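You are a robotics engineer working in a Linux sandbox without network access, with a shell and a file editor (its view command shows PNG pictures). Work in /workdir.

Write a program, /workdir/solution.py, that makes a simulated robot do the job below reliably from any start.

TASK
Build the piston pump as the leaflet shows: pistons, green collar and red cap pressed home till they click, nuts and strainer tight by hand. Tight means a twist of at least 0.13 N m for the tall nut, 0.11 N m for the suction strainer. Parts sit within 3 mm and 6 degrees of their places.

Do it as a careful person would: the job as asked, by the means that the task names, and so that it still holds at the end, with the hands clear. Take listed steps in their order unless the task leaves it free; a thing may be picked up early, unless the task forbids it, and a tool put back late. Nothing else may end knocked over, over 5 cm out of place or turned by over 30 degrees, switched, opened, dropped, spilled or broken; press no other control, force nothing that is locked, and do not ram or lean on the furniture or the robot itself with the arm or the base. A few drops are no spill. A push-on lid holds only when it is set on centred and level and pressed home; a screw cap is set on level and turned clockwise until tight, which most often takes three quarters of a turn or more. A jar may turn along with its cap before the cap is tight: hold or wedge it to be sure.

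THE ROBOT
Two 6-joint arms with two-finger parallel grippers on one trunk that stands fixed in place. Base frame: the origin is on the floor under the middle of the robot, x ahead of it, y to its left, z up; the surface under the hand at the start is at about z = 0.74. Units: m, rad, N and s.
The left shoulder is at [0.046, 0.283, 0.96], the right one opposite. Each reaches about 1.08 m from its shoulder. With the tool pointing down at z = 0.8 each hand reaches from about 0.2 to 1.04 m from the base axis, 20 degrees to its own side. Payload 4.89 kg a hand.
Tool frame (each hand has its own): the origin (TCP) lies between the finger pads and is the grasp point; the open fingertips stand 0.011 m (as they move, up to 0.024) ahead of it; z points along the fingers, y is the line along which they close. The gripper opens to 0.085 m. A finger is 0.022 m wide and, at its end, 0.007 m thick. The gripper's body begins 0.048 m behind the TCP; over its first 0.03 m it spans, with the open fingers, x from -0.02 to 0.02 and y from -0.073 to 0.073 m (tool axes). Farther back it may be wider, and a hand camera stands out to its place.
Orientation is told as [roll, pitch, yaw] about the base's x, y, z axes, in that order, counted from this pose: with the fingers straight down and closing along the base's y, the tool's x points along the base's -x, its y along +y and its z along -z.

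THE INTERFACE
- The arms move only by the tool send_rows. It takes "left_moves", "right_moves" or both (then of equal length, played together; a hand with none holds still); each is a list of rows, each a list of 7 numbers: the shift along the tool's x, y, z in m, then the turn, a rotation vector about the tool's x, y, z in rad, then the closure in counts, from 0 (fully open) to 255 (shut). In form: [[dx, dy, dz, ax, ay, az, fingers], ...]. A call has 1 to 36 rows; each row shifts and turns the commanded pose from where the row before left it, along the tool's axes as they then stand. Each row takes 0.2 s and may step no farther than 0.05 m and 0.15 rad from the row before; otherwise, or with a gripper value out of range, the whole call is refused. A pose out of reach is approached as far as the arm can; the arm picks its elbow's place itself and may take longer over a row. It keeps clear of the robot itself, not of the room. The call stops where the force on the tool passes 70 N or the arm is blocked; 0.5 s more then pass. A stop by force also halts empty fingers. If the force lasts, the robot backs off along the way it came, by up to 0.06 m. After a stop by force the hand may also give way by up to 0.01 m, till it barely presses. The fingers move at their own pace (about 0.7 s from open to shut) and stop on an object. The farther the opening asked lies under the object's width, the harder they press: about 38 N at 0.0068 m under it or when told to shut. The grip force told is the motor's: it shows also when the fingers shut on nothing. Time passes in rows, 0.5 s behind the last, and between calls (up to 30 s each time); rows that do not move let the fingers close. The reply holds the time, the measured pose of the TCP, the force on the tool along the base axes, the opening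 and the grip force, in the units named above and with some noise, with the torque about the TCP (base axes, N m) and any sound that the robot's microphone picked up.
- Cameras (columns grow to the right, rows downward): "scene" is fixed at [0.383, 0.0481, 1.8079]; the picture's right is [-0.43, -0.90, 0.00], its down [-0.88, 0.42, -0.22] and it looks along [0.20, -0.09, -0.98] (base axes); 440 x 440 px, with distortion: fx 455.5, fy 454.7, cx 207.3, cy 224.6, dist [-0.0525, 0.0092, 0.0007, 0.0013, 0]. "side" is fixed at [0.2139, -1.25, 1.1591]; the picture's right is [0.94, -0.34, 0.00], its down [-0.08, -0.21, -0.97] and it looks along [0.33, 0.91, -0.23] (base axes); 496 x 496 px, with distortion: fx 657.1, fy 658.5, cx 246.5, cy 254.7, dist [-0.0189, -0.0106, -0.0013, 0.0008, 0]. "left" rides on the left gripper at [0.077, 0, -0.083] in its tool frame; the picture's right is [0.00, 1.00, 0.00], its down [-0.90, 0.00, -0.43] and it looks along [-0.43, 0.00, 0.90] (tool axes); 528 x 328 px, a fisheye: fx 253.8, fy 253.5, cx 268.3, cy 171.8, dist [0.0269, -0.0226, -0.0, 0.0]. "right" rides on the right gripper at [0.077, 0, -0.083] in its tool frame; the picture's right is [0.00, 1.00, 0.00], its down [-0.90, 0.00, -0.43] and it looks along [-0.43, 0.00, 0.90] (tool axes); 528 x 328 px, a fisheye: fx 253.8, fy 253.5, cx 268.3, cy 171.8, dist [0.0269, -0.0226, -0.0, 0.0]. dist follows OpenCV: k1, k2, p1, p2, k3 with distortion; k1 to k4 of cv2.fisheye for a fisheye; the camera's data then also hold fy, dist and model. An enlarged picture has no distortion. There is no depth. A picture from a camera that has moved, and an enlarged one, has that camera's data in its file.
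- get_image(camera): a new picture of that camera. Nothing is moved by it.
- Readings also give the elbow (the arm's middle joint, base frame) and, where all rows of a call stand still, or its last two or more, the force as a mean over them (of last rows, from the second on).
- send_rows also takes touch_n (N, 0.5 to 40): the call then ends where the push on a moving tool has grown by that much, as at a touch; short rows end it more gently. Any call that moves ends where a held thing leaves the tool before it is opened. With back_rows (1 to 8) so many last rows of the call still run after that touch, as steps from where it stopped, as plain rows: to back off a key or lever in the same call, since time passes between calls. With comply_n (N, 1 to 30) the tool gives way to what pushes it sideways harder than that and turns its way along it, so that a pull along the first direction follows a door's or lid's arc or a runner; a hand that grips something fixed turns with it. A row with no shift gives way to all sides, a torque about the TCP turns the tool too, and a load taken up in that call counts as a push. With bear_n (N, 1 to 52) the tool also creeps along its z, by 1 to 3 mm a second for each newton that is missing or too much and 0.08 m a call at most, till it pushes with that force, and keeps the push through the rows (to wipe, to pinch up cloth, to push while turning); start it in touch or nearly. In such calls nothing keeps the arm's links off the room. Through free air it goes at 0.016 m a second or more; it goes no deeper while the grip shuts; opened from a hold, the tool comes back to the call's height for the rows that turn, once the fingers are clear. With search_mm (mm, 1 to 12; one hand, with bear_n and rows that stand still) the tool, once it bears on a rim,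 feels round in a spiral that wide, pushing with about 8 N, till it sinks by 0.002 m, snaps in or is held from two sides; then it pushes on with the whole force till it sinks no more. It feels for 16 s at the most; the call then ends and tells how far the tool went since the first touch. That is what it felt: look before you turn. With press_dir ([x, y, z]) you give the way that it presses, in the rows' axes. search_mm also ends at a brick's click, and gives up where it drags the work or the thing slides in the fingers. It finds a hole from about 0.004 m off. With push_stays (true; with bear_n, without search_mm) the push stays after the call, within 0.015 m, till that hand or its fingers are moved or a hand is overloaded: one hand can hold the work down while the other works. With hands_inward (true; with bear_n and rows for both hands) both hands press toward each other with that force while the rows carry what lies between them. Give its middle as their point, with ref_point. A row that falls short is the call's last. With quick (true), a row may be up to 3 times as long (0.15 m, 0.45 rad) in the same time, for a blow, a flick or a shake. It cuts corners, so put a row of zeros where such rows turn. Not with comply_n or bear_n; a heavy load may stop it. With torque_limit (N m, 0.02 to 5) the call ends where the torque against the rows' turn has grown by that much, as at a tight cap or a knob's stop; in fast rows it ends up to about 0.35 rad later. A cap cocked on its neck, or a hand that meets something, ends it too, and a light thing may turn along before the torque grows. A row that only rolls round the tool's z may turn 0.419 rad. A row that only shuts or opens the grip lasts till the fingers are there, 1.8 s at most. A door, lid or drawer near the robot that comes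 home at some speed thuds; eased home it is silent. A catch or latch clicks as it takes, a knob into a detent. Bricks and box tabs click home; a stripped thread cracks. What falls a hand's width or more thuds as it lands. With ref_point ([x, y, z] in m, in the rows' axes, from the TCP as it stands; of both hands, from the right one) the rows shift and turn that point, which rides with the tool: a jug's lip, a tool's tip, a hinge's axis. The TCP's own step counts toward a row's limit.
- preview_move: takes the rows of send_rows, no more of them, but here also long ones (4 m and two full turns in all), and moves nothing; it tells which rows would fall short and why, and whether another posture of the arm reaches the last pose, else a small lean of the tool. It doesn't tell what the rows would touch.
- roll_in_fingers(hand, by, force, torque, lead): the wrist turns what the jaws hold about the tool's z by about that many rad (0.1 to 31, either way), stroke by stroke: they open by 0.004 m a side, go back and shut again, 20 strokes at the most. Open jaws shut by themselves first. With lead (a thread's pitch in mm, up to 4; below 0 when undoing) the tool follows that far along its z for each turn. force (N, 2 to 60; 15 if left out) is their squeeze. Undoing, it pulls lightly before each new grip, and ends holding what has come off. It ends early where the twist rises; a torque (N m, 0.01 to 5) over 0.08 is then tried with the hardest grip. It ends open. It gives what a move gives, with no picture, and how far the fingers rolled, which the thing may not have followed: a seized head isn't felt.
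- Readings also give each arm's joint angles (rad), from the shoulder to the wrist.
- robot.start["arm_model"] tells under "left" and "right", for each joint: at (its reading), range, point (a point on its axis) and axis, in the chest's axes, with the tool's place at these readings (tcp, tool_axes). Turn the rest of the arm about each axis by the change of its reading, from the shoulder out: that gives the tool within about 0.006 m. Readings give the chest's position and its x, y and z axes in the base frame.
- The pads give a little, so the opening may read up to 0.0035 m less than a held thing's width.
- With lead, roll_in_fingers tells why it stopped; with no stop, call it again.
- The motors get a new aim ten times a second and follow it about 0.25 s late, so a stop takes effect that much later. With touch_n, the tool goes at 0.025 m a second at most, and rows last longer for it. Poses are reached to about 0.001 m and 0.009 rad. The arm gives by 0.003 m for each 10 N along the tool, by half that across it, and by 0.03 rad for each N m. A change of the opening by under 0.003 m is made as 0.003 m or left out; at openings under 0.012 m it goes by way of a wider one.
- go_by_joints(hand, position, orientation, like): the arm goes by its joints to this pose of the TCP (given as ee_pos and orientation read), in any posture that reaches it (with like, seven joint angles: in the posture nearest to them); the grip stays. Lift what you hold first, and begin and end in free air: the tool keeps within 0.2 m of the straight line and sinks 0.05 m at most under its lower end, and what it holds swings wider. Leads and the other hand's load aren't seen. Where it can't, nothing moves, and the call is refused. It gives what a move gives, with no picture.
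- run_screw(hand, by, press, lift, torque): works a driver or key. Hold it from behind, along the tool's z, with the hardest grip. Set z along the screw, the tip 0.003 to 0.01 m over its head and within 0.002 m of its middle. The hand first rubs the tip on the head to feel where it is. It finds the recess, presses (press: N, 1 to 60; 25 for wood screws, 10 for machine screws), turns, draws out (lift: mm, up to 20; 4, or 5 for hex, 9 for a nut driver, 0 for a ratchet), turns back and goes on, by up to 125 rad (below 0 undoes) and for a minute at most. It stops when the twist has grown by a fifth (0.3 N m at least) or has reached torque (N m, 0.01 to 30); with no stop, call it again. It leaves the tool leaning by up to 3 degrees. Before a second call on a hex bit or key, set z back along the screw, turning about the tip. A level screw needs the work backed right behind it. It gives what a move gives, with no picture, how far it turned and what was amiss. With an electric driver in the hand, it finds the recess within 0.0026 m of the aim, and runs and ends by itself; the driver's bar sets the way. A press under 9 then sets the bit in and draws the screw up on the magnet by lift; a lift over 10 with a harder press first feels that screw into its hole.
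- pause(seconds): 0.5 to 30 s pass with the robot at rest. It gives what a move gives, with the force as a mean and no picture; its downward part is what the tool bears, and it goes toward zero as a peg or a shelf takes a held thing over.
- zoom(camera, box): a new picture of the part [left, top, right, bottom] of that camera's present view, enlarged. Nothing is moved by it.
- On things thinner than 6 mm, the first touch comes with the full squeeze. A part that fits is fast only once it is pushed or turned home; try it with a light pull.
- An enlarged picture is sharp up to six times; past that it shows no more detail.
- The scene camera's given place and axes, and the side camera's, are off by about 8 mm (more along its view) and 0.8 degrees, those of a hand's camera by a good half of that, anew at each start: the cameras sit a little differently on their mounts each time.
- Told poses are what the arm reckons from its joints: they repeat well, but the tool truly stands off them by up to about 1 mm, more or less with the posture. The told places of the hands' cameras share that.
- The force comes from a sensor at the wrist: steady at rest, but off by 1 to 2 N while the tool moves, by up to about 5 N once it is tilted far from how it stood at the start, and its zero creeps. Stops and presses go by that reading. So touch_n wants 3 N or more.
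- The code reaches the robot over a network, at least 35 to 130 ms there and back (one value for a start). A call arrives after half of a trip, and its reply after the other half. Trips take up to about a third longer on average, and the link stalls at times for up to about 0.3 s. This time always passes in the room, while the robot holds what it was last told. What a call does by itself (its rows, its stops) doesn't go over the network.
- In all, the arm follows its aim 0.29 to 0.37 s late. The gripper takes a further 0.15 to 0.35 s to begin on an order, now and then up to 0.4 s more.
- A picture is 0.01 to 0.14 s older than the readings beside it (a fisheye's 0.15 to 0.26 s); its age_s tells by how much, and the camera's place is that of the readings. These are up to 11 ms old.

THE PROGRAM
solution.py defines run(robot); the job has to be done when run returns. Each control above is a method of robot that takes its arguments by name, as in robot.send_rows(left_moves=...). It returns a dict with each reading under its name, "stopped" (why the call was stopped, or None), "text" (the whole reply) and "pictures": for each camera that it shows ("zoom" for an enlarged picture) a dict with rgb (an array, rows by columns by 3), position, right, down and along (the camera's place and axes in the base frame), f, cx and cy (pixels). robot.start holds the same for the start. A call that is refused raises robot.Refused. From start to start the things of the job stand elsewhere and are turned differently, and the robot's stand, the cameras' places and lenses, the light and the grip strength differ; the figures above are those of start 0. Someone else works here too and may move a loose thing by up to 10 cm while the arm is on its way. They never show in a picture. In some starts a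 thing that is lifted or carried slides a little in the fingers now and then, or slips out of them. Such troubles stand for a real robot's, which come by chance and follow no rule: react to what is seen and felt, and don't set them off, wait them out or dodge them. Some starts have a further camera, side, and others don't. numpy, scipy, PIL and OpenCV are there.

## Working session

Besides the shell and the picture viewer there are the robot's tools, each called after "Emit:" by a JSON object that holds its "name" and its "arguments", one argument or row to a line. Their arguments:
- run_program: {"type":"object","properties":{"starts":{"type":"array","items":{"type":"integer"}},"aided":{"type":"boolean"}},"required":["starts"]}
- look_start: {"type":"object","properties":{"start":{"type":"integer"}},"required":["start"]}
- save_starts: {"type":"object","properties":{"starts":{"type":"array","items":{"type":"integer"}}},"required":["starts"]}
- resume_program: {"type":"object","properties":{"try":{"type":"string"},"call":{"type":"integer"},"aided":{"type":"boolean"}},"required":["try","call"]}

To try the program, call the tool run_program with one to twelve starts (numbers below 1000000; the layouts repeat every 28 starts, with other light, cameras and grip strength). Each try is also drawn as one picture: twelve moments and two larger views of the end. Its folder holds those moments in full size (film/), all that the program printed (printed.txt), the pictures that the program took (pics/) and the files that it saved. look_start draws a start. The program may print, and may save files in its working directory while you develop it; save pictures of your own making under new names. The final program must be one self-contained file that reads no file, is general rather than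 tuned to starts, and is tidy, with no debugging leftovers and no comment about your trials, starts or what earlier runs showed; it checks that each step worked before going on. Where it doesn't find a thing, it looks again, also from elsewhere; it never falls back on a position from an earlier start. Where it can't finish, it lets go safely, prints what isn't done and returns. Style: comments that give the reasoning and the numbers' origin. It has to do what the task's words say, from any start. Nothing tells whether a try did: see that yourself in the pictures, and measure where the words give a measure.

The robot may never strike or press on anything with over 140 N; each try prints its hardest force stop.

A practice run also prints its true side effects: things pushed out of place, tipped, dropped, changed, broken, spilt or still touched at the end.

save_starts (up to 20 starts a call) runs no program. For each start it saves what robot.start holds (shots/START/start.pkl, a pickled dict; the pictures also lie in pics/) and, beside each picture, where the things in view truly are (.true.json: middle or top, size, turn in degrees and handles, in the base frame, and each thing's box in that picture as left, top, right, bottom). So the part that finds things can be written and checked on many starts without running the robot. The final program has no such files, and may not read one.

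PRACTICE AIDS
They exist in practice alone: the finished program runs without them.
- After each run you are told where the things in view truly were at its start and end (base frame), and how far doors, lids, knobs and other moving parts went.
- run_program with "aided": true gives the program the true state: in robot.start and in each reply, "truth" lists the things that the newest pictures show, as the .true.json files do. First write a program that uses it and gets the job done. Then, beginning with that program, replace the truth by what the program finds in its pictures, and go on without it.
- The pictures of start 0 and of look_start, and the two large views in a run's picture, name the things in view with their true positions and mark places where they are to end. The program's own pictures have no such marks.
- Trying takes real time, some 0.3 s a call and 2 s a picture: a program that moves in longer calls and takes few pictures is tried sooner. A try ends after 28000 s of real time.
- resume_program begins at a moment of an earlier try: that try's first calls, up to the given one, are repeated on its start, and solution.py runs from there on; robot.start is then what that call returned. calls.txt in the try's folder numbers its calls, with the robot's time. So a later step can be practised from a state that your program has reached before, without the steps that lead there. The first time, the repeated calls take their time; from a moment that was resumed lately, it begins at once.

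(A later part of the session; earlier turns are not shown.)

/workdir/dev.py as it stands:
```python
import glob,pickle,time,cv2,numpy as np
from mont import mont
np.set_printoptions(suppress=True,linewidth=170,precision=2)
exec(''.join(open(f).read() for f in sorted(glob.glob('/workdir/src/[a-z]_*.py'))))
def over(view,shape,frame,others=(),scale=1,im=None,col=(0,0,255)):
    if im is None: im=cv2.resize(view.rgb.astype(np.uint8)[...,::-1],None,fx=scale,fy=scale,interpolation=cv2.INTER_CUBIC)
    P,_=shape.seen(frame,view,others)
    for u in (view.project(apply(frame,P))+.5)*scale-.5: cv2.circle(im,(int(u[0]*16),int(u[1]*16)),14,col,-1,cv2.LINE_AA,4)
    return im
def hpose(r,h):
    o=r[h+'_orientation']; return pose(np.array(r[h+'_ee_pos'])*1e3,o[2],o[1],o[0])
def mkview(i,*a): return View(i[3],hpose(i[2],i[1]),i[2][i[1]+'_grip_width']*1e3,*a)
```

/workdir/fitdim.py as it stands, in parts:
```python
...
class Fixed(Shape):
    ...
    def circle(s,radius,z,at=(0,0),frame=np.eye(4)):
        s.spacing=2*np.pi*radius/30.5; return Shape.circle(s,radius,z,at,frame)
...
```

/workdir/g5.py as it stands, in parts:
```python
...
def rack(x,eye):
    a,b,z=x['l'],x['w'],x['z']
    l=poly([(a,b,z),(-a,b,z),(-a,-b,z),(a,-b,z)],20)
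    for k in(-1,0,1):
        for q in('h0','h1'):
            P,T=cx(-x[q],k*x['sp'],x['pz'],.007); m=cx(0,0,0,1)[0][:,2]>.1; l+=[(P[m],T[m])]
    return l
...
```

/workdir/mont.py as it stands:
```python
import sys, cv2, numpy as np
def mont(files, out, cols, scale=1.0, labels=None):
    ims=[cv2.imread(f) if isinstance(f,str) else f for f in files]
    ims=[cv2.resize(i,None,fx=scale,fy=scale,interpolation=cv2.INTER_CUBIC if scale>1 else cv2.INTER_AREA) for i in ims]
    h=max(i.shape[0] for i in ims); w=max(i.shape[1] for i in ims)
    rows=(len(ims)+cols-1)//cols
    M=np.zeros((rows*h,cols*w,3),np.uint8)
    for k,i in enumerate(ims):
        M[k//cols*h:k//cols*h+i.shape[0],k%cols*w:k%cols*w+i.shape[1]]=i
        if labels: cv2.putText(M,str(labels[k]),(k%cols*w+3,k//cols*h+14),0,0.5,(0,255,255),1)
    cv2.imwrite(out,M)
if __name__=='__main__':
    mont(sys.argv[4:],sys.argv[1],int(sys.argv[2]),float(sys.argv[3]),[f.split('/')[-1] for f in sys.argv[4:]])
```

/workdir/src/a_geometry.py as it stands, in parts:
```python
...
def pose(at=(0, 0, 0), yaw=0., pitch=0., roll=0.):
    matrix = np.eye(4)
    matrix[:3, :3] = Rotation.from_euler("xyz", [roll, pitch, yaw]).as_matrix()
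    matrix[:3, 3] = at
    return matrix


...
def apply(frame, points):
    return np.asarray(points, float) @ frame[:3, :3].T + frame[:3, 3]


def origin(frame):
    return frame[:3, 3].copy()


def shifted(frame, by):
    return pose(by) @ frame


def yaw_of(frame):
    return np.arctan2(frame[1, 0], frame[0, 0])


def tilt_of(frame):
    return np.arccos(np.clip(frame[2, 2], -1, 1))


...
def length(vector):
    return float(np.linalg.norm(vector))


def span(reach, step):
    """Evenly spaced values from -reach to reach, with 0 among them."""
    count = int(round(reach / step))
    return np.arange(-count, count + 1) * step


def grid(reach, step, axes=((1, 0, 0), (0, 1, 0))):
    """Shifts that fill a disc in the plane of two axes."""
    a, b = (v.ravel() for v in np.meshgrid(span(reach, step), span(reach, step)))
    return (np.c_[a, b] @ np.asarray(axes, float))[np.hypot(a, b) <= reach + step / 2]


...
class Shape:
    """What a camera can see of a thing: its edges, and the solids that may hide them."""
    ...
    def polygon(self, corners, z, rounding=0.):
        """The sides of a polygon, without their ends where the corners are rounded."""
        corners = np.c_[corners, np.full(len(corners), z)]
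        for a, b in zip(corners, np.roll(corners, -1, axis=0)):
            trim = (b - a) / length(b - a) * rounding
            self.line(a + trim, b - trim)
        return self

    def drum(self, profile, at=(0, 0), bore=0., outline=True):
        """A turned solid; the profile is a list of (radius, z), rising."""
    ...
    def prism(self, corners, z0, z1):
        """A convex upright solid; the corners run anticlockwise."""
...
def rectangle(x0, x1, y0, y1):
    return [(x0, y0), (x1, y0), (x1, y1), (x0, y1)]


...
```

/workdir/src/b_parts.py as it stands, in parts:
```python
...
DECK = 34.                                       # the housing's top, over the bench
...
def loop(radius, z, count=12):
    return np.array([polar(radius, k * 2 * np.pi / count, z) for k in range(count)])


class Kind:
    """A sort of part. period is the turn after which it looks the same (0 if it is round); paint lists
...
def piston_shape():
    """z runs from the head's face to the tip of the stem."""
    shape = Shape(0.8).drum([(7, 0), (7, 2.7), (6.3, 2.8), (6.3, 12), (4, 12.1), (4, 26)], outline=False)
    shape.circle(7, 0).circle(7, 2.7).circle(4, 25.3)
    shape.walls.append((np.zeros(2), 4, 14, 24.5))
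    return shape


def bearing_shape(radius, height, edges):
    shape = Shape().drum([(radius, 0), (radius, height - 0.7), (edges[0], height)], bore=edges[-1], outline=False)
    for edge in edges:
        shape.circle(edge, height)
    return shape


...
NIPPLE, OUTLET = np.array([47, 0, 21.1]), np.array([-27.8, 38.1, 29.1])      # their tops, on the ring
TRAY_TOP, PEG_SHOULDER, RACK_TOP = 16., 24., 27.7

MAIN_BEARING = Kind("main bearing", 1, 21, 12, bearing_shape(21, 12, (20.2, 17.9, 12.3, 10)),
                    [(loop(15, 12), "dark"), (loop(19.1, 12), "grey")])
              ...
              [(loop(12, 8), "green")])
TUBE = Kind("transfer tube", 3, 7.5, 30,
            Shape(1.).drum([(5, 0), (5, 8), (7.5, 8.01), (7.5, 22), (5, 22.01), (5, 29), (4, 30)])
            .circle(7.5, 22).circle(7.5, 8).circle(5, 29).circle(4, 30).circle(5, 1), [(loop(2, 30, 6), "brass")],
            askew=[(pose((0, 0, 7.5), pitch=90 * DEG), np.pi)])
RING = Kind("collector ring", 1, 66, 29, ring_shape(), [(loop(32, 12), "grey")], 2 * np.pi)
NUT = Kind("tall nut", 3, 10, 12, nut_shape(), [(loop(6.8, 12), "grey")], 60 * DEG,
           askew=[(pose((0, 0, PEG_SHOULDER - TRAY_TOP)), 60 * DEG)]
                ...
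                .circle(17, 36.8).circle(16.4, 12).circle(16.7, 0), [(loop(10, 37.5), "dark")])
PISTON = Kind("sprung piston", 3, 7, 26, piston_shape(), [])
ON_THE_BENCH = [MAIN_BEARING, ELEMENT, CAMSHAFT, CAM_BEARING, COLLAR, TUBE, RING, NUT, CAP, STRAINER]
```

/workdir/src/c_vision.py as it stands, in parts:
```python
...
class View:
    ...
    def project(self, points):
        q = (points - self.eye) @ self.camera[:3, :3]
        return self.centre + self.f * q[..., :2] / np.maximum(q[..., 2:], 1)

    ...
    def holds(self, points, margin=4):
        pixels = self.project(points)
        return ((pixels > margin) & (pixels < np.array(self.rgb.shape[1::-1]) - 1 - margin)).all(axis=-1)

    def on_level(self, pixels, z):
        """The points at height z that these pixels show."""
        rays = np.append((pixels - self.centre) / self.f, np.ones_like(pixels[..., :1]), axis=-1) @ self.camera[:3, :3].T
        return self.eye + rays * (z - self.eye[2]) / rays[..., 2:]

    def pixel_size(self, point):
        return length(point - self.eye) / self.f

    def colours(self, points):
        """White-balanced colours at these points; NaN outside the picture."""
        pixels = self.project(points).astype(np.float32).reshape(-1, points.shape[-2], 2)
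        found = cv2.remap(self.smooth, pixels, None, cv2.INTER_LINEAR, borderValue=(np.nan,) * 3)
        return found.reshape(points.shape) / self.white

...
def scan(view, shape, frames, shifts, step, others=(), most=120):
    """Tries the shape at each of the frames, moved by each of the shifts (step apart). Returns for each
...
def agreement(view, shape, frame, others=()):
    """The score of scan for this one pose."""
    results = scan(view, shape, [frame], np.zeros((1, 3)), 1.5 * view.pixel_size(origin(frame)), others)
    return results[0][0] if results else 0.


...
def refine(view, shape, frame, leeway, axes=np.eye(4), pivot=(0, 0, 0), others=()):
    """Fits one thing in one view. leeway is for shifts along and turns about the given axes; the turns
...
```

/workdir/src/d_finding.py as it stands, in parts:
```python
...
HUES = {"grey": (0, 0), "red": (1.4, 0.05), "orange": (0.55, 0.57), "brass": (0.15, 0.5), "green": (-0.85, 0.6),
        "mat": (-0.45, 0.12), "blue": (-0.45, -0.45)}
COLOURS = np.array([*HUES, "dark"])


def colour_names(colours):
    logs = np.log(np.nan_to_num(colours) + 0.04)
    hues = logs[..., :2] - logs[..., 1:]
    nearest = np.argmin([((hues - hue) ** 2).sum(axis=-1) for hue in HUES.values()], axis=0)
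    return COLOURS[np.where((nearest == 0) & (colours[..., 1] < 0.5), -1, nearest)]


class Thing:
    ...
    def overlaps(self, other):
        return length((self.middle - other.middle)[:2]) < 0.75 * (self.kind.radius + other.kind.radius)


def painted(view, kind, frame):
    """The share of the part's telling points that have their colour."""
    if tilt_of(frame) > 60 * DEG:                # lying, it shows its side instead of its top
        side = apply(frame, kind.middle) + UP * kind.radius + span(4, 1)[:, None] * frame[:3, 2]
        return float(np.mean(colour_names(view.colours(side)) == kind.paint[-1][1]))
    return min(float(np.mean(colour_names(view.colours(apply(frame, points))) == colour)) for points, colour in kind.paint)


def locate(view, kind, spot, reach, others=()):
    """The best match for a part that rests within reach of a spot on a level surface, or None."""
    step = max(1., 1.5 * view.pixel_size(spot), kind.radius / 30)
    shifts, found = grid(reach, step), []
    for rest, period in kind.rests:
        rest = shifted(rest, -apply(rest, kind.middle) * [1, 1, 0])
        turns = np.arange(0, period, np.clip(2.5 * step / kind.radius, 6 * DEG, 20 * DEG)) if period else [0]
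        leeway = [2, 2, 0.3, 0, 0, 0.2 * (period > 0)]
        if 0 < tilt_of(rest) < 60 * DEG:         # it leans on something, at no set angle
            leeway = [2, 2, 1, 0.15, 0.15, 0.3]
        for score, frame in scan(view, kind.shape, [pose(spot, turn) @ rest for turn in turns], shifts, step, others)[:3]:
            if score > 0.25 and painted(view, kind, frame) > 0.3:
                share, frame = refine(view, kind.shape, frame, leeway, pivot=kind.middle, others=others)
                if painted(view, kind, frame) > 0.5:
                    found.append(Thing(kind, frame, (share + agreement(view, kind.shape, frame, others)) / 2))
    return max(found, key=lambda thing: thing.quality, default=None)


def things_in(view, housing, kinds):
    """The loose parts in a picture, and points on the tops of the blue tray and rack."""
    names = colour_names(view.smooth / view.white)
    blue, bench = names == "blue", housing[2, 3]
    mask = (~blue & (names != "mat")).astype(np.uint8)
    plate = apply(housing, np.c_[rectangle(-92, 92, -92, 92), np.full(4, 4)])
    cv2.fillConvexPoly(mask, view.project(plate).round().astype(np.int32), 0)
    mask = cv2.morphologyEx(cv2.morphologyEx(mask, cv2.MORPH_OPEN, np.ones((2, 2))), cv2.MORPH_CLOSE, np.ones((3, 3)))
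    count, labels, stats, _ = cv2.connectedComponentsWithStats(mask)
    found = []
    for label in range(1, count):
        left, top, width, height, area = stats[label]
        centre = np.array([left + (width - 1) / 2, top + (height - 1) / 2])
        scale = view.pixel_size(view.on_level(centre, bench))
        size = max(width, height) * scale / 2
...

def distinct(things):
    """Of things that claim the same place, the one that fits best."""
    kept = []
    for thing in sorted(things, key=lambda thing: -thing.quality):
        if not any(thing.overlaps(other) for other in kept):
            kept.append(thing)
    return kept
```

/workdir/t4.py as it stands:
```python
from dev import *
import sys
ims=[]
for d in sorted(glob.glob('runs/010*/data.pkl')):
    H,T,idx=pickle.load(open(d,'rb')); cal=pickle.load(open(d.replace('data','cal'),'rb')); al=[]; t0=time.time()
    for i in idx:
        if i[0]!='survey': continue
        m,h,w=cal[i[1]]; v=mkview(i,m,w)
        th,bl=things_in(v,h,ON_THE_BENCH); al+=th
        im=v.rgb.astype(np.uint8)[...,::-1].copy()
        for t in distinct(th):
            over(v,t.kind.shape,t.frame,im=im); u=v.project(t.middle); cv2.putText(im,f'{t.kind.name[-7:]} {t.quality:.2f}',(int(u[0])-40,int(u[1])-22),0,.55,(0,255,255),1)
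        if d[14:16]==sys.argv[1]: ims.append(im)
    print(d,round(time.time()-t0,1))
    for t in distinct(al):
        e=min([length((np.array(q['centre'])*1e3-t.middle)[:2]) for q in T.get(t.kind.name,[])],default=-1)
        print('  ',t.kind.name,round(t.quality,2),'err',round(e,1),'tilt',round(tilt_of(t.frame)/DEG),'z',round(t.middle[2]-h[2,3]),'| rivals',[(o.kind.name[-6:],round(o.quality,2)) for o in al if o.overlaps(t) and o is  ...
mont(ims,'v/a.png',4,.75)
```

View /workdir/v/a.png

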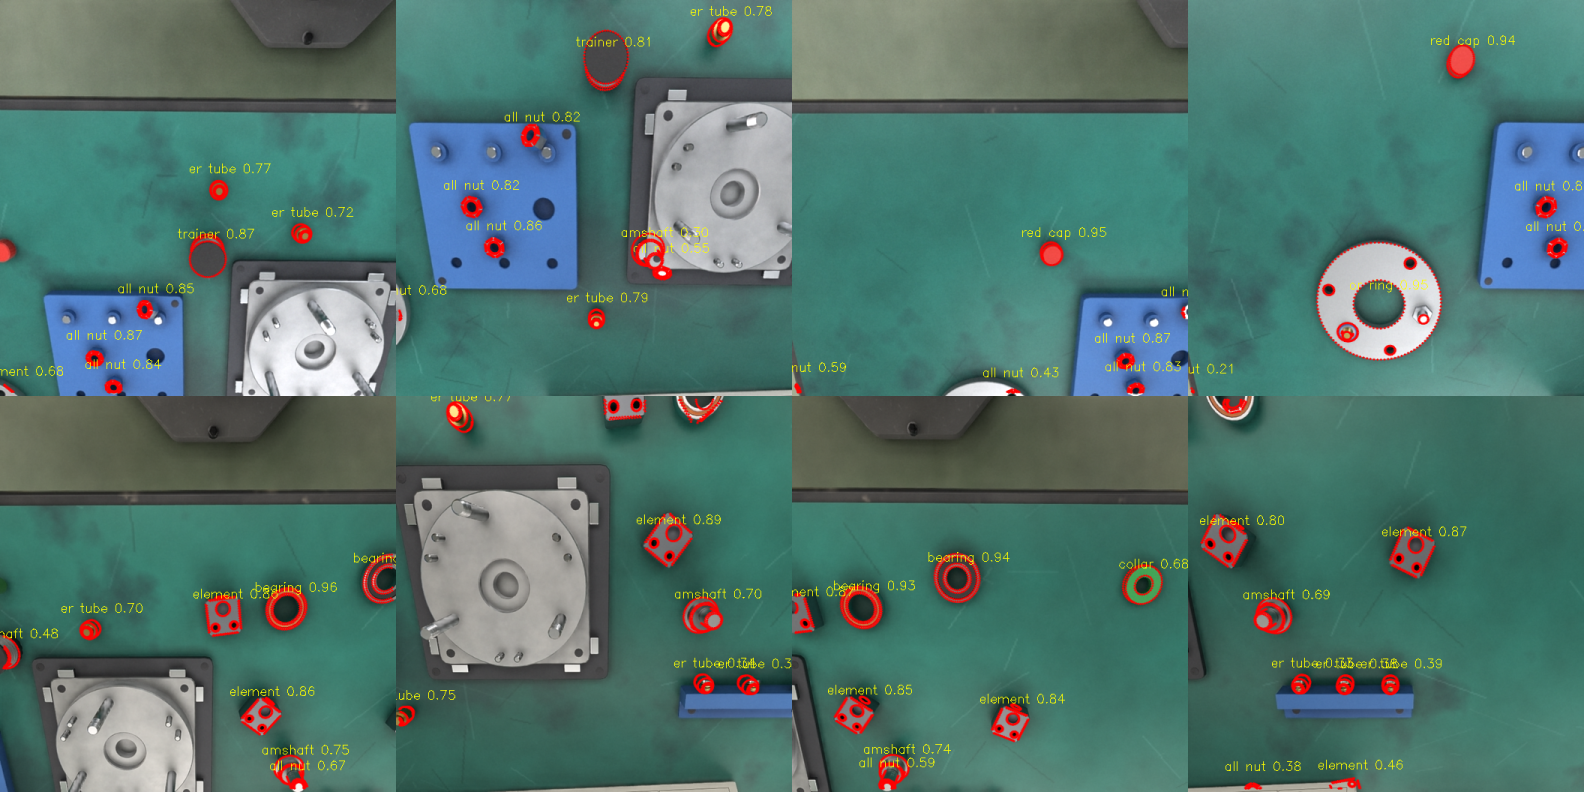

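```bash
cd /workdir && python3 - <<'E'
s=open('src/b_parts.py').read()
s=s.replace('''PISTON = Kind("sprung piston", 3, 7, 26, piston_shape(), [])
''','''PISTON = Kind("sprung piston", 3, 7, 26, piston_shape(), [(loop(6, 7), "brass")])
# In the rack, x runs into the holes; the pistons stick out by 12 mm and droop by 3 degrees.
RACK_SLOTS = [pose((-20.2, y, 16.8), pitch=87 * DEG) for y in (-46, 0, 46)]
RACK = Kind("piston rack", 1, 70, RACK_TOP,
            Shape(3.).prism(rectangle(-8, 8, -68.2, 68.2), 0, RACK_TOP).polygon(rectangle(-8, 8, -68.2, 68.2), RACK_TOP),
            [(np.array([(0, y, RACK_TOP) for y in span(60, 10)] + [(20, y, 5) for y in span(40, 10)]), "blue")], 2 * np.pi)
''')
s=s.replace('''[(loop(6.8, 12), "grey")]''','''[(loop(6.8, 12), "grey")]''')
open('src/b_parts.py','w').write(s)
s=open('src/d_finding.py').read()
i=s.index('def painted'); j=s.index('def distinct')
s=s[:i]+'''def painted(view, kind, frame):
    """The share of the part's telling points that have their colour."""
    if tilt_of(frame) > 60 * DEG and kind is not RACK:
        # Lying, it shows its side, on which highlights and the mirrored mat leave about half the colour.
        body = apply(frame, kind.middle) + grid(0.8 * kind.radius, 0.2 * kind.radius)
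        return 2 * float(np.mean(colour_names(view.colours(body)) == kind.paint[-1][1]))
    return min(float(np.mean(colour_names(view.colours(apply(frame, points))) == colour)) for points, colour in kind.paint)


def best_fit(view, kind, results, leeway, axes=np.eye(4), others=()):
    """Refines the results of a scan, and returns the best as a Thing; None if none looks like the part."""
    found = []
    for score, frame in results:
        if score > 0.25 and painted(view, kind, frame) > 0.3:
            share, frame = refine(view, kind.shape, frame, leeway, axes, kind.middle, others)
            if painted(view, kind, frame) > 0.5:
                found.append(Thing(kind, frame, (share + agreement(view, kind.shape, frame, others)) / 2))
    return max(found, key=lambda thing: thing.quality, default=None)


def locate(view, kind, spot, reach, others=()):
    """The best match for a part that rests within reach of a spot on a level surface, or None."""
    step = max(1., 1.5 * view.pixel_size(spot), kind.radius / 30)
    shifts, found = grid(reach, step), []
    for rest, period in kind.rests:
        rest = shifted(rest, -apply(rest, kind.middle) * [1, 1, 0])
        turns = np.arange(0, period, np.clip(2.5 * step / kind.radius, 4 * DEG, 20 * DEG)) if period else [0]
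        leeway = [2, 2, 0.3, 0, 0, 0.2 * (period > 0)]
        if 0 < tilt_of(rest) < 60 * DEG:         # it leans on something, at no set angle
            leeway = [2, 2, 1, 0.15, 0.15, 0.3]
        results = scan(view, kind.shape, [pose(spot, turn) @ rest for turn in turns], shifts, step, others)
        found.append(best_fit(view, kind, results[:4], leeway, others=others))
    whole = [thing for thing in found if thing and view.holds(apply(thing.frame, kind.shape.points), 0).mean() > 0.9]
    return max(whole, key=lambda thing: thing.quality, default=None)


def blobs(view, mask, level):
    """The patches of a mask that lie wholly in the picture: (mask, middle pixel, half size in mm, area)."""
    mask = cv2.morphologyEx(mask.astype(np.uint8), cv2.MORPH_OPEN, np.ones((2, 2)))
    count, labels, stats, _ = cv2.connectedComponentsWithStats(cv2.morphologyEx(mask, cv2.MORPH_CLOSE, np.ones((3, 3))))
    for label, (left, top, width, height, area) in enumerate(stats[1:], 1):
        centre = np.array([left + (width - 1) / 2, top + (height - 1) / 2])
        scale = view.pixel_size(view.on_level(centre, level))
        if area * scale ** 2 > 40 and min(left, top, mask.shape[1] - left - width, mask.shape[0] - top - height) > 0:
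            yield labels == label, centre, max(width, height) * scale / 2, area * scale ** 2


def things_in(view, housing, kinds):
    """The loose parts in a picture, and points on the tops of the blue tray and rack."""
    names = colour_names(view.smooth / view.white)
    blue, bench = names == "blue", housing[2, 3]
    mask = (~blue & (names != "mat")).astype(np.uint8)
    outline = apply(housing, np.vstack([np.c_[rectangle(-92, 92, -92, 92), np.full(4, 4)], loop(72, DECK, 24)]))
    cv2.fillConvexPoly(mask, cv2.convexHull(view.project(outline).round().astype(np.int32)), 0)
    found = []
    for blob, centre, size, area in blobs(view, mask, bench):
        around = cv2.dilate(blob.astype(np.uint8), np.ones((9, 9))).astype(bool) & ~blob
        level = bench + TRAY_TOP * (blue[around].mean() > 0.6)
        for kind in sorted(set(kinds) - {RACK}, key=lambda kind: abs(size - kind.radius)):
            amount = area * np.mean(names[blob] == kind.paint[0][1])
            if 0.6 * kind.radius < size < 110 and amount > 0.4 * kind.radius ** 2:
                spot = view.on_level(centre, level + 0.6 * kind.height) - UP * 0.6 * kind.height
                found.append(locate(view, kind, spot, max(size - kind.radius, 0) + 7))
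                if found[-1] and found[-1].quality > SURE and size < 1.4 * kind.radius:
                    break                        # this part is all there is to the patch
    if RACK in kinds:
        for _, centre, size, area in blobs(view, blue, bench):
            if 50 < size < 100 and area < 12000:                  # the tray covers twice that
                found.append(locate(view, RACK, view.on_level(centre, bench + 15) - UP * 15, 20))
    rows, columns = np.nonzero(cv2.erode(blue.astype(np.uint8), np.ones((3, 3)))[::4, ::4])
    return ([thing for thing in found if thing and thing.quality > LIKELY],
            view.on_level(4. * np.c_[columns, rows], bench + TRAY_TOP))


'''+s[j:]
s=s.replace('''COLOURS = np.array([*HUES, "dark"])
''','''COLOURS = np.array([*HUES, "dark"])
LIKELY, SURE = 0.58, 0.8             # of a fit's quality: true ones reach 0.7 to 0.98, chance ones about 0.5
''')
open('src/d_finding.py','w').write(s)
E
sed -i 's/things_in(v,h,ON_THE_BENCH)/things_in(v,h,ON_THE_BENCH+[RACK])/' t4.py
python3 - <<'E'
s=open('/workdir/t4.py').read()
i=s.index("    for t in distinct(al):"); j=s.index("mont(ims")
s=s[:i]+'''    print('  ',[(t.kind.name[-8:],round(t.quality,2),round(min([length((np.array(q['centre'])*1e3-t.middle)[:2]) for q in T.get(t.kind.name,[])],default=-1)),round(tilt_of(t.frame)/DEG))+((origin(t.frame)-origin(h),round(yaw_of(t.frame)/DEG,1)) if t.kind is RACK else ()) for t in distinct(al)])
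    print('   rivals',[(t.kind.name[-6:],o.kind.name[-6:],round(o.quality,2)) for t in distinct(al) for o in al if o.overlaps(t) and o.kind is not t.kind])
'''+s[j:]
open('/workdir/t4.py','w').write(s)
E
python3 t4.py 11
```

```text
runs/010_start11/data.pkl 10.3
   [(' bearing', 0.98, 1, 0), (' bearing', 0.97, 2, 0), ('red cap', 0.96, -1, 0), ('tor ring', 0.96, 2, 0), ('ton rack', 0.93, -1, 0, array([108.04, 234.47,  -0.01]), np.float64(-179.9)), ('tall nut', 0.89, 2, 0), ('tall nut', 0.89, 3, 0), (' element', 0.88, 2, 0), ('tall nut', 0.88, 2, 0), (' element', 0.87, 1, 0), (' element', 0.86, 1, 0), ('strainer', 0.85, -1, 0), ('camshaft', 0.82, 2, 0), ('fer tube', 0.79, 2, 0), ('fer tube', 0.75, 2, 0), ('n collar', 0.75, -1, 0)]
   rivals []
runs/010_start12/data.pkl 11.5
   [(' bearing', 0.96, 1, 0), ('ton rack', 0.95, -1, 0, array([108.39, 234.57,  -0.01]), np.float64(-179.8)), ('red cap', 0.95, -1, 0), ('tor ring', 0.95, 3, 0), (' bearing', 0.94, 2, 0), (' element', 0.89, 2, 0), ('tall nut', 0.87, 3, 0), (' element', 0.87, 2, 0), ('strainer', 0.87, -1, 0), ('tall nut', 0.86, 2, 0), (' element', 0.86, 1, 0), ('tall nut', 0.85, 3, 35), ('fer tube', 0.79, 3, 0), ('fer tube', 0.78, 2, 0), ('fer tube', 0.77, 2, 0), ('camshaft', 0.74, 1, 0), ('n collar', 0.68, -1, 0)]
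   rivals []
runs/010_start25/data.pkl 14.5
   [('ton rack', 0.96, -1, 0, array([107.82, 233.61,   0.01]), np.float64(180.0)), ('red cap', 0.93, -1, 0), (' bearing', 0.91, 1, 0), ('tor ring', 0.89, 1, 0), (' bearing', 0.87, 0, 0), (' element', 0.86, 0, 0), ('strainer', 0.85, -1, 0), ('tall nut', 0.84, 2, 0), ('tall nut', 0.82, 1, 36), (' element', 0.82, 0, 0), ('tall nut', 0.8, 3, 0), (' element', 0.79, 0, 0), ('n collar', 0.76, -1, 0), ('fer tube', 0.74, 1, 0), ('camshaft', 0.72, 2, 0), ('fer tube', 0.72, 2, 0), ('fer tube', 0.69, 2, 0)]
   rivals []
runs/010_start27/data.pkl 10.6
   [(' bearing', 0.98, 2, 0), ('red cap', 0.97, -1, 0), ('ton rack', 0.96, -1, 0, array([107.93, 234.04,   0.01]), np.float64(0.1)), (' bearing', 0.95, 1, 0), ('tall nut', 0.9, 3, 0), ('tall nut', 0.89, 4, 35), ('tall nut', 0.88, 3, 0), (' element', 0.87, 1, 0), (' element', 0.87, 1, 0), ('strainer', 0.86, -1, 0), (' element', 0.86, 2, 0), ('fer tube', 0.82, 2, 0), ('fer tube', 0.81, 2, 0), ('fer tube', 0.8, 2, 0), ('camshaft', 0.78, 4, 0), ('n collar', 0.76, -1, 0)]
   rivals []
```

```bash
cd /workdir && python3 - <<'E'
s=open('src/b_parts.py').read()
i=s.index('# In the rack, x runs'); j=s.index('ON_THE_BENCH')
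s=s[:i]+'''RACK = Kind("piston rack", 1, 70, RACK_TOP, rack_shape(), [(np.array([(0, y, RACK_TOP) for y in span(60, 10)]), "blue")],
            2 * np.pi)
'''+s[j:]
s=s.replace('''def bearing_shape''','''def rack_shape():
    """x runs into its holes. The pistons' heads belong to it, as they tell its front from its back."""
    bar = rectangle(-8, 8, -68.2, 68.2)
    shape = Shape(3.).prism(bar, 0, RACK_TOP).polygon(bar, RACK_TOP)
    for slot in RACK_SLOTS:
        shape.circle(7, 0, frame=slot).circle(7, 2.7, frame=slot)
    return shape


def bearing_shape''')
s=s.replace('''TRAY_TOP, PEG_SHOULDER, RACK_TOP = 16., 24., 27.7
''','''TRAY_TOP, PEG_SHOULDER, RACK_TOP = 16., 24., 27.7
RACK_SLOTS = [pose((-20.2, y, 16.8), pitch=87 * DEG) for y in (-46, 0, 46)]  # the pistons droop by 3 degrees
''')
open('src/b_parts.py','w').write(s)
E
cat > t5.py <<'E'
from dev import *
d='runs/010_start11/data.pkl'
H,T,idx=pickle.load(open(d,'rb')); cal=pickle.load(open(d.replace('data','cal'),'rb')); ims=[]
t=[t for t in T['transfer tube'] if t['tilt']>5][0]; c=np.array(t['centre'])*1e3; print(t)
for i in idx:
    if not(i[0]=='survey' or (isinstance(i[0],dict) and i[0]['name']=='transfer tube')): continue
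    m,h,w=cal[i[1]]; v=mkview(i,m,w)
    if not v.holds(c): continue
    rest=TUBE.rests[1][0]; rest=shifted(rest,-apply(rest,TUBE.middle)*[1,1,0]); st=max(1,1.5*v.pixel_size(c))
    s,f=scan(v,TUBE.shape,[pose([c[0],c[1],h[2,3]],a)@rest for a in np.arange(0,np.pi,20*DEG)],grid(8,st),st)[0]
    sh,f2=refine(v,TUBE.shape,f,[2,2,.3,0,0,.2],pivot=TUBE.middle)
    print(s,painted(v,TUBE,f),sh,agreement(v,TUBE.shape,f2),painted(v,TUBE,f2))
    sc=v.pixel_size(c)*10; im=over(v,TUBE.shape,f2,scale=sc); u=(v.project(c)*sc).astype(int); ims.append(im[max(0,u[1]-200):u[1]+200,max(0,u[0]-200):u[0]+200])
mont(ims,'v/a.png',4,1)
E
python3 t5.py; python3 t4.py 11 | grep -o "('ton rack[^)]*)[^)]*)"
```

```text
{'name': 'transfer tube', 'centre': [0.417, 0.006, 0.747], 'size': [0.015, 0.015, 0.03], 'yaw': -101.0, 'tilt': 90, 'foot_top_z': [0.739, 0.756]}
0.19035591185092926 1.3043478260869565 0.35333333333333333 0.18937905132770538 1.2753623188405796
0.2684778571128845 0.9565217391304348 0.3129251700680272 0.25482121109962463 0.927536231884058
0.2788909375667572 1.4492753623188406 0.20382165605095542 0.09068907052278519 1.4202898550724639
('ton rack', 0.71, -1, 0, array([108.08, 236.54,  -0.01]), np.float64(0.1)
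('ton rack', 0.59, -1, 0, array([108.38, 234.58,  -0.01]), np.float64(-179.8)
('ton rack', 0.74, -1, 0, array([107.88, 233.93,   0.01]), np.float64(-0.1)
('ton rack', 0.7, -1, 0, array([107.97, 235.92,   0.01]), np.float64(0.1)
```

View /workdir/v/a.png

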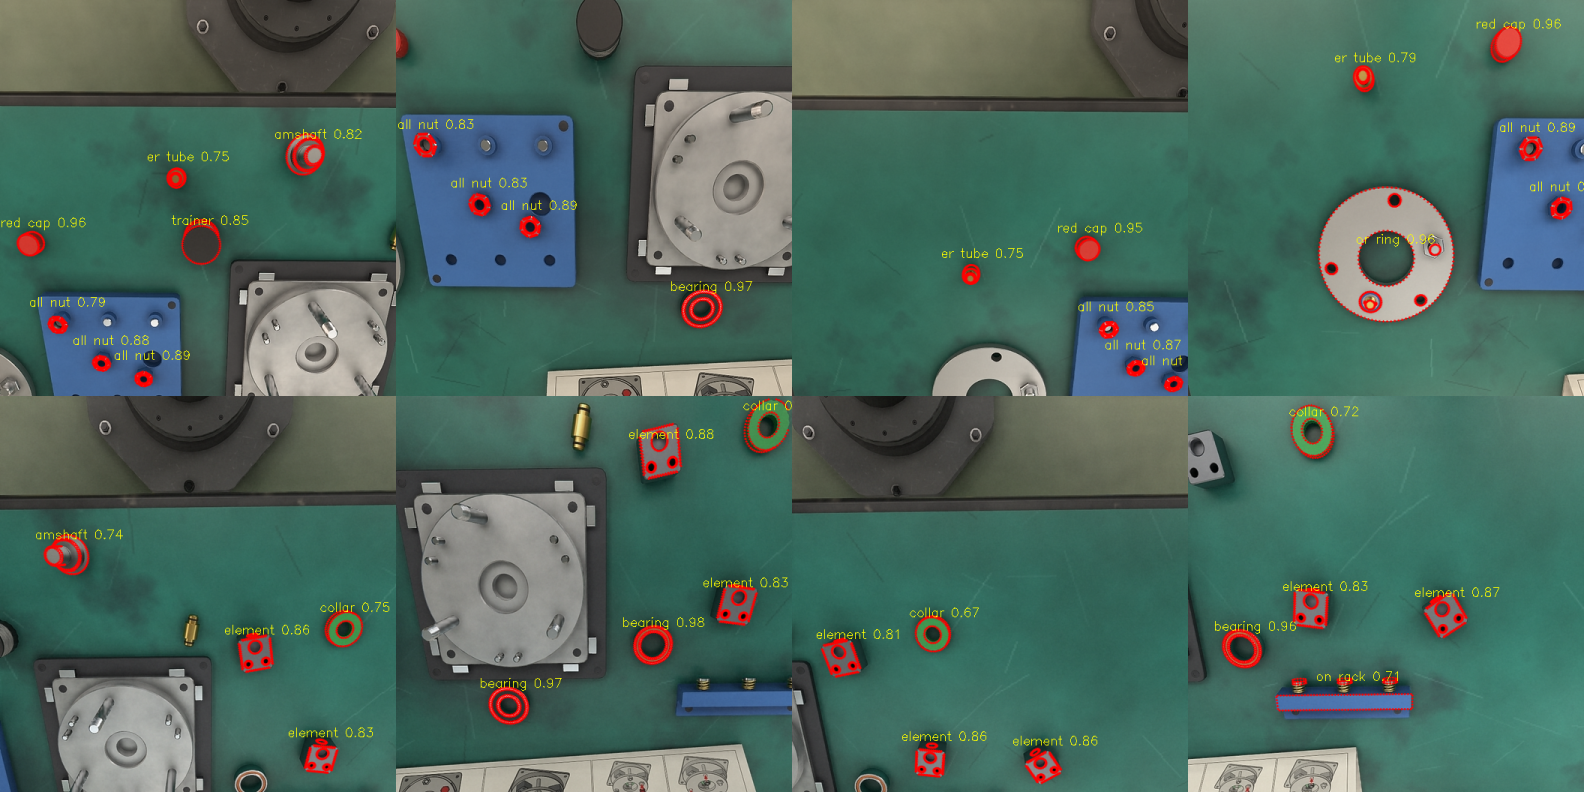

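```bash
cd /workdir && python3 t5.py >/dev/null; cp v/a.png v/b.png; cat > t6.py <<'E'
from dev import *
ims=[]
for d in sorted(glob.glob('runs/010*/data.pkl')):
    H,T,idx=pickle.load(open(d,'rb')); cal=pickle.load(open(d.replace('data','cal'),'rb'))
    for i in idx:
        if not(isinstance(i[0],dict) and i[0]['name']=='sprung piston'): continue
        m,h,w=cal[i[1]]; v=mkview(i,m,w); c=np.array(i[0]['centre'])*1e3
        f0=pose([c[0]-13,c[1],h[2,3]+16.8],pitch=87*DEG)
        s,f=scan(v,PISTON.shape,[f0],grid(5,.5),.7,others=[(RACK.shape,pose([c[0]+7,c[1],h[2,3]]))])[0]
        print(s,origin(f)-origin(f0))
        sc=3; im=over(v,PISTON.shape,f,scale=sc,others=[(RACK.shape,pose([c[0]+7,c[1],h[2,3]]))]); u=(v.project(c-[6,0,0])*sc).astype(int); ims.append(im[max(0,u[1]-200):u[1]+200,max(0,u[0]-200):u[0]+200])
ims+= [x for x in np.split(cv2.imread('v/b.png'),4,axis=1)]
mont(ims,'v/a.png',4,1)
E
python3 t6.py
```

```text
0.28103506565093994 [ 2.5 -1.   0. ]
0.32592469453811646 [ 5.  -0.5  0. ]
0.4977630078792572 [4.5 0.5 0. ]
0.4752116799354553 [ 3.5 -0.5  0. ]
```

View /workdir/v/a.png

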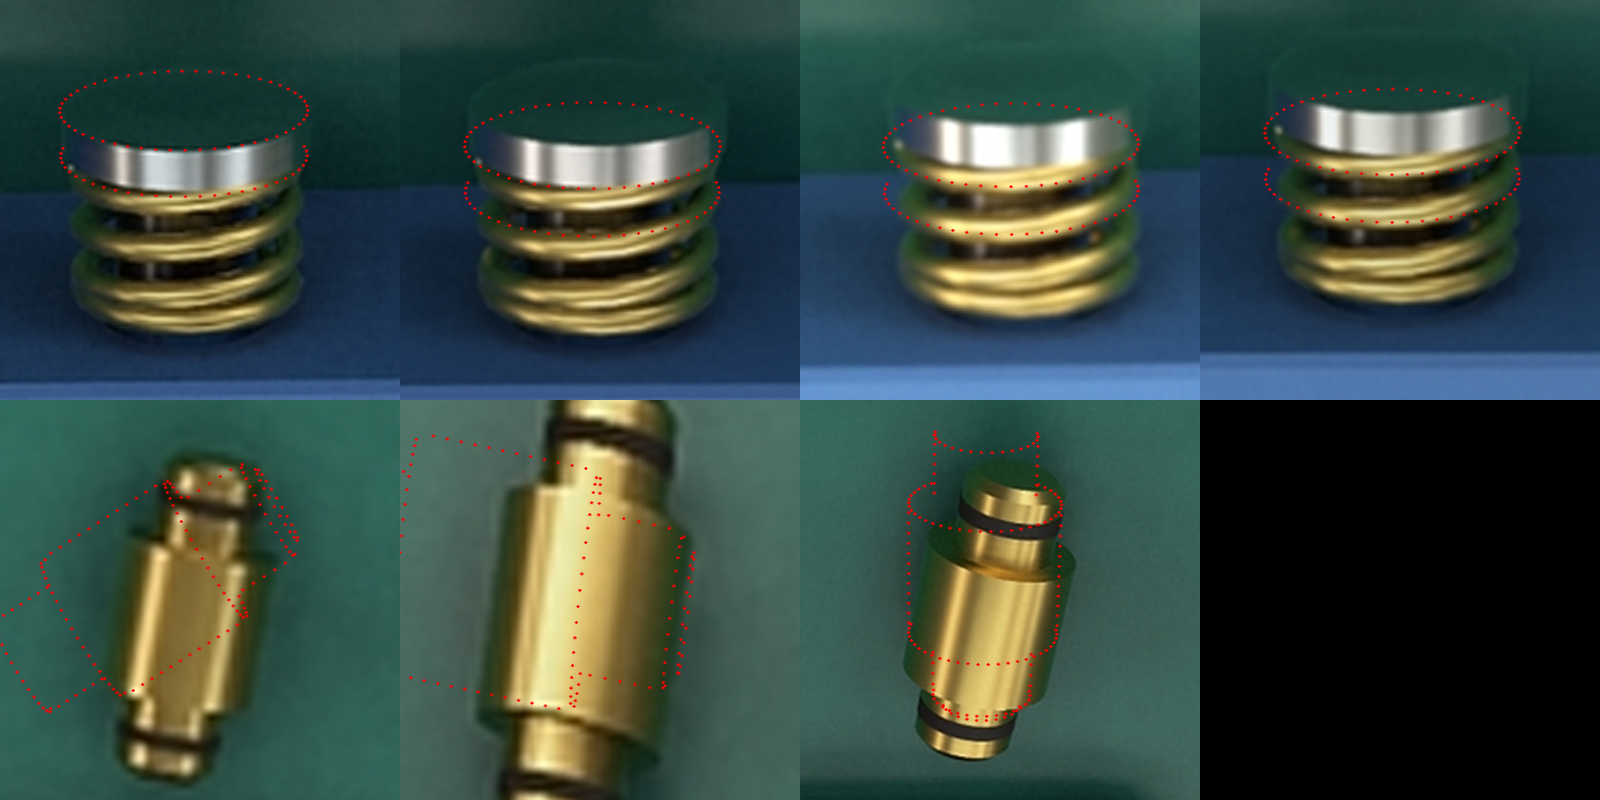

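```bash
cd /workdir && python3 - <<'E'
s=open('src/b_parts.py').read()
i=s.index('def rack_shape'); j=s.index('def bearing_shape')
s=s[:i]+'''def tube_shape():
    shape = Shape(1.).drum([(4, 0), (5, 1), (5, 8), (7.5, 8.01), (7.5, 22), (5, 22.01), (5, 29), (4, 30)])
    for radius, z in ((4, 0), (5, 3.2), (5, 4.8), (7.5, 8)):      # end, O-ring and shoulder; both ends are alike
        shape.circle(radius, z).circle(radius, 30 - z)
    return shape


'''+s[j:]
i=s.index('RACK = Kind'); j=s.index('ON_THE_BENCH')
s=s[:i]+'''BAR = rectangle(-8, 8, -68.2, 68.2)              # the rack's x runs into its holes
RACK = Kind("piston rack", 1, 70, RACK_TOP, Shape(3.).prism(BAR, 0, RACK_TOP).polygon(BAR, RACK_TOP),
            [(np.array([(0, y, RACK_TOP) for y in span(60, 10)]), "blue"),
             (np.vstack([apply(slot, PISTON.paint[-1][0]) for slot in RACK_SLOTS]), "brass")], 2 * np.pi)
'''+s[j:]
s=s.replace('''[(loop(6, 7), "brass")])''','''[(np.array([(-6, 0, z) for z in range(4, 11)]), "brass")])''')
i=s.index('TUBE = Kind'); j=s.index('RING = Kind')
s=s[:i]+'''TUBE = Kind("transfer tube", 3, 7.5, 30, tube_shape(), [(loop(2, 30, 6), "brass")],
            askew=[(pose((0, 0, 7.5), pitch=90 * DEG), np.pi)])
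'''+s[j:]
open('src/b_parts.py','w').write(s)
s=open('src/d_finding.py').read()
s=s.replace('''        turns = np.arange(0, period, np.clip(2.5 * step / kind.radius, 4 * DEG, 20 * DEG)) if period else [0]
''','''        arm = np.linalg.norm(apply(rest, kind.shape.points)[:, :2], axis=1).max()
        turns = np.arange(0, period, np.clip(2.2 * step / arm, 4 * DEG, 20 * DEG)) if period else [0]
''')
s=s.replace("if tilt_of(frame) > 60 * DEG and kind is not RACK:","if tilt_of(frame) > 60 * DEG:")
s=s.replace("results[:4]","results[:5]")
open('src/d_finding.py','w').write(s)
E
python3 t4.py 11 | cut -c1-900
```

```text
runs/010_start11/data.pkl 11.6
   [(' bearing', 0.98, 1, 0), (' bearing', 0.97, 2, 0), ('red cap', 0.96, -1, 0), ('tor ring', 0.96, 2, 0), ('ton rack', 0.93, -1, 0, array([108.04, 234.47,  -0.01]), np.float64(0.1)), ('tall nut', 0.89, 3, 0), ('tall nut', 0.89, 2, 0), (' element', 0.88, 2, 0), ('tall nut', 0.88, 2, 0), (' element', 0.87, 1, 0), (' element', 0.86, 1, 0), ('strainer', 0.85, -1, 0), ('camshaft', 0.83, 2, 0), ('fer tube', 0.79, 2, 0), ('fer tube', 0.75, 2, 0), ('n collar', 0.75, -1, 0), ('fer tube', 0.66, 2, 90)]
   rivals []
runs/010_start12/data.pkl 12.8
   [(' bearing', 0.96, 1, 0), ('ton rack', 0.95, -1, 0, array([108.39, 234.56,  -0.01]), np.float64(0.2)), ('red cap', 0.95, -1, 0), ('tor ring', 0.95, 3, 0), (' bearing', 0.94, 2, 0), (' element', 0.88, 2, 0), (' element', 0.87, 2, 0), ('tall nut', 0.87, 3, 0), ('strainer', 0.87, -1, 0), ('tall nut', 0.86, 3, 35), ('tall nut', 0.86, 2, 0), (' element', 0.85, 1, 0), ('fer tube', 0.79, 3, 0), ('fer tube', 0.78, 2, 0), ('fer tube', 0.77, 2, 0), ('camshaft', 0.74, 1, 0), ('n collar', 0.68, -1, 0)]
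   rivals []
runs/010_start25/data.pkl 15.2
   [('ton rack', 0.96, -1, 0, array([107.82, 233.61,   0.01]), np.float64(-0.1)), ('red cap', 0.93, -1, 0), (' bearing', 0.91, 1, 0), ('tor ring', 0.89, 1, 0), (' bearing', 0.87, 0, 0), (' element', 0.86, 0, 0), ('strainer', 0.85, -1, 0), ('tall nut', 0.84, 1, 0), ('tall nut', 0.83, 1, 36), (' element', 0.82, 0, 0), ('tall nut', 0.8, 3, 0), (' element', 0.79, 0, 0), ('n collar', 0.76, -1, 0), ('fer tube', 0.74, 1, 0), ('camshaft', 0.72, 2, 0), ('fer tube', 0.72, 2, 0), ('fer tube', 0.69, 2, 0)]
   rivals []
runs/010_start27/data.pkl 11.5
   [(' bearing', 0.98, 2, 0), ('red cap', 0.97, -1, 0), ('ton rack', 0.96, -1, 0, array([107.93, 234.04,   0.01]), np.float64(0.1)), (' bearing', 0.95, 1, 0), ('tall nut', 0.9, 3, 0), ('tall nut', 0.89, 3, 0), (' element', 0.88, 1, 0), (' element', 0.87, 1, 0), ('tall nut', 0.87, 3, 0), (' element', 0.87, 2, 0), ('strainer', 0.86, -1, 0), ('fer tube', 0.82, 2, 0), ('fer tube', 0.81, 2, 0), ('fer tube', 0.8, 2, 0), ('camshaft', 0.78, 4, 0), ('n collar', 0.76, -1, 0)]
   rivals []
```

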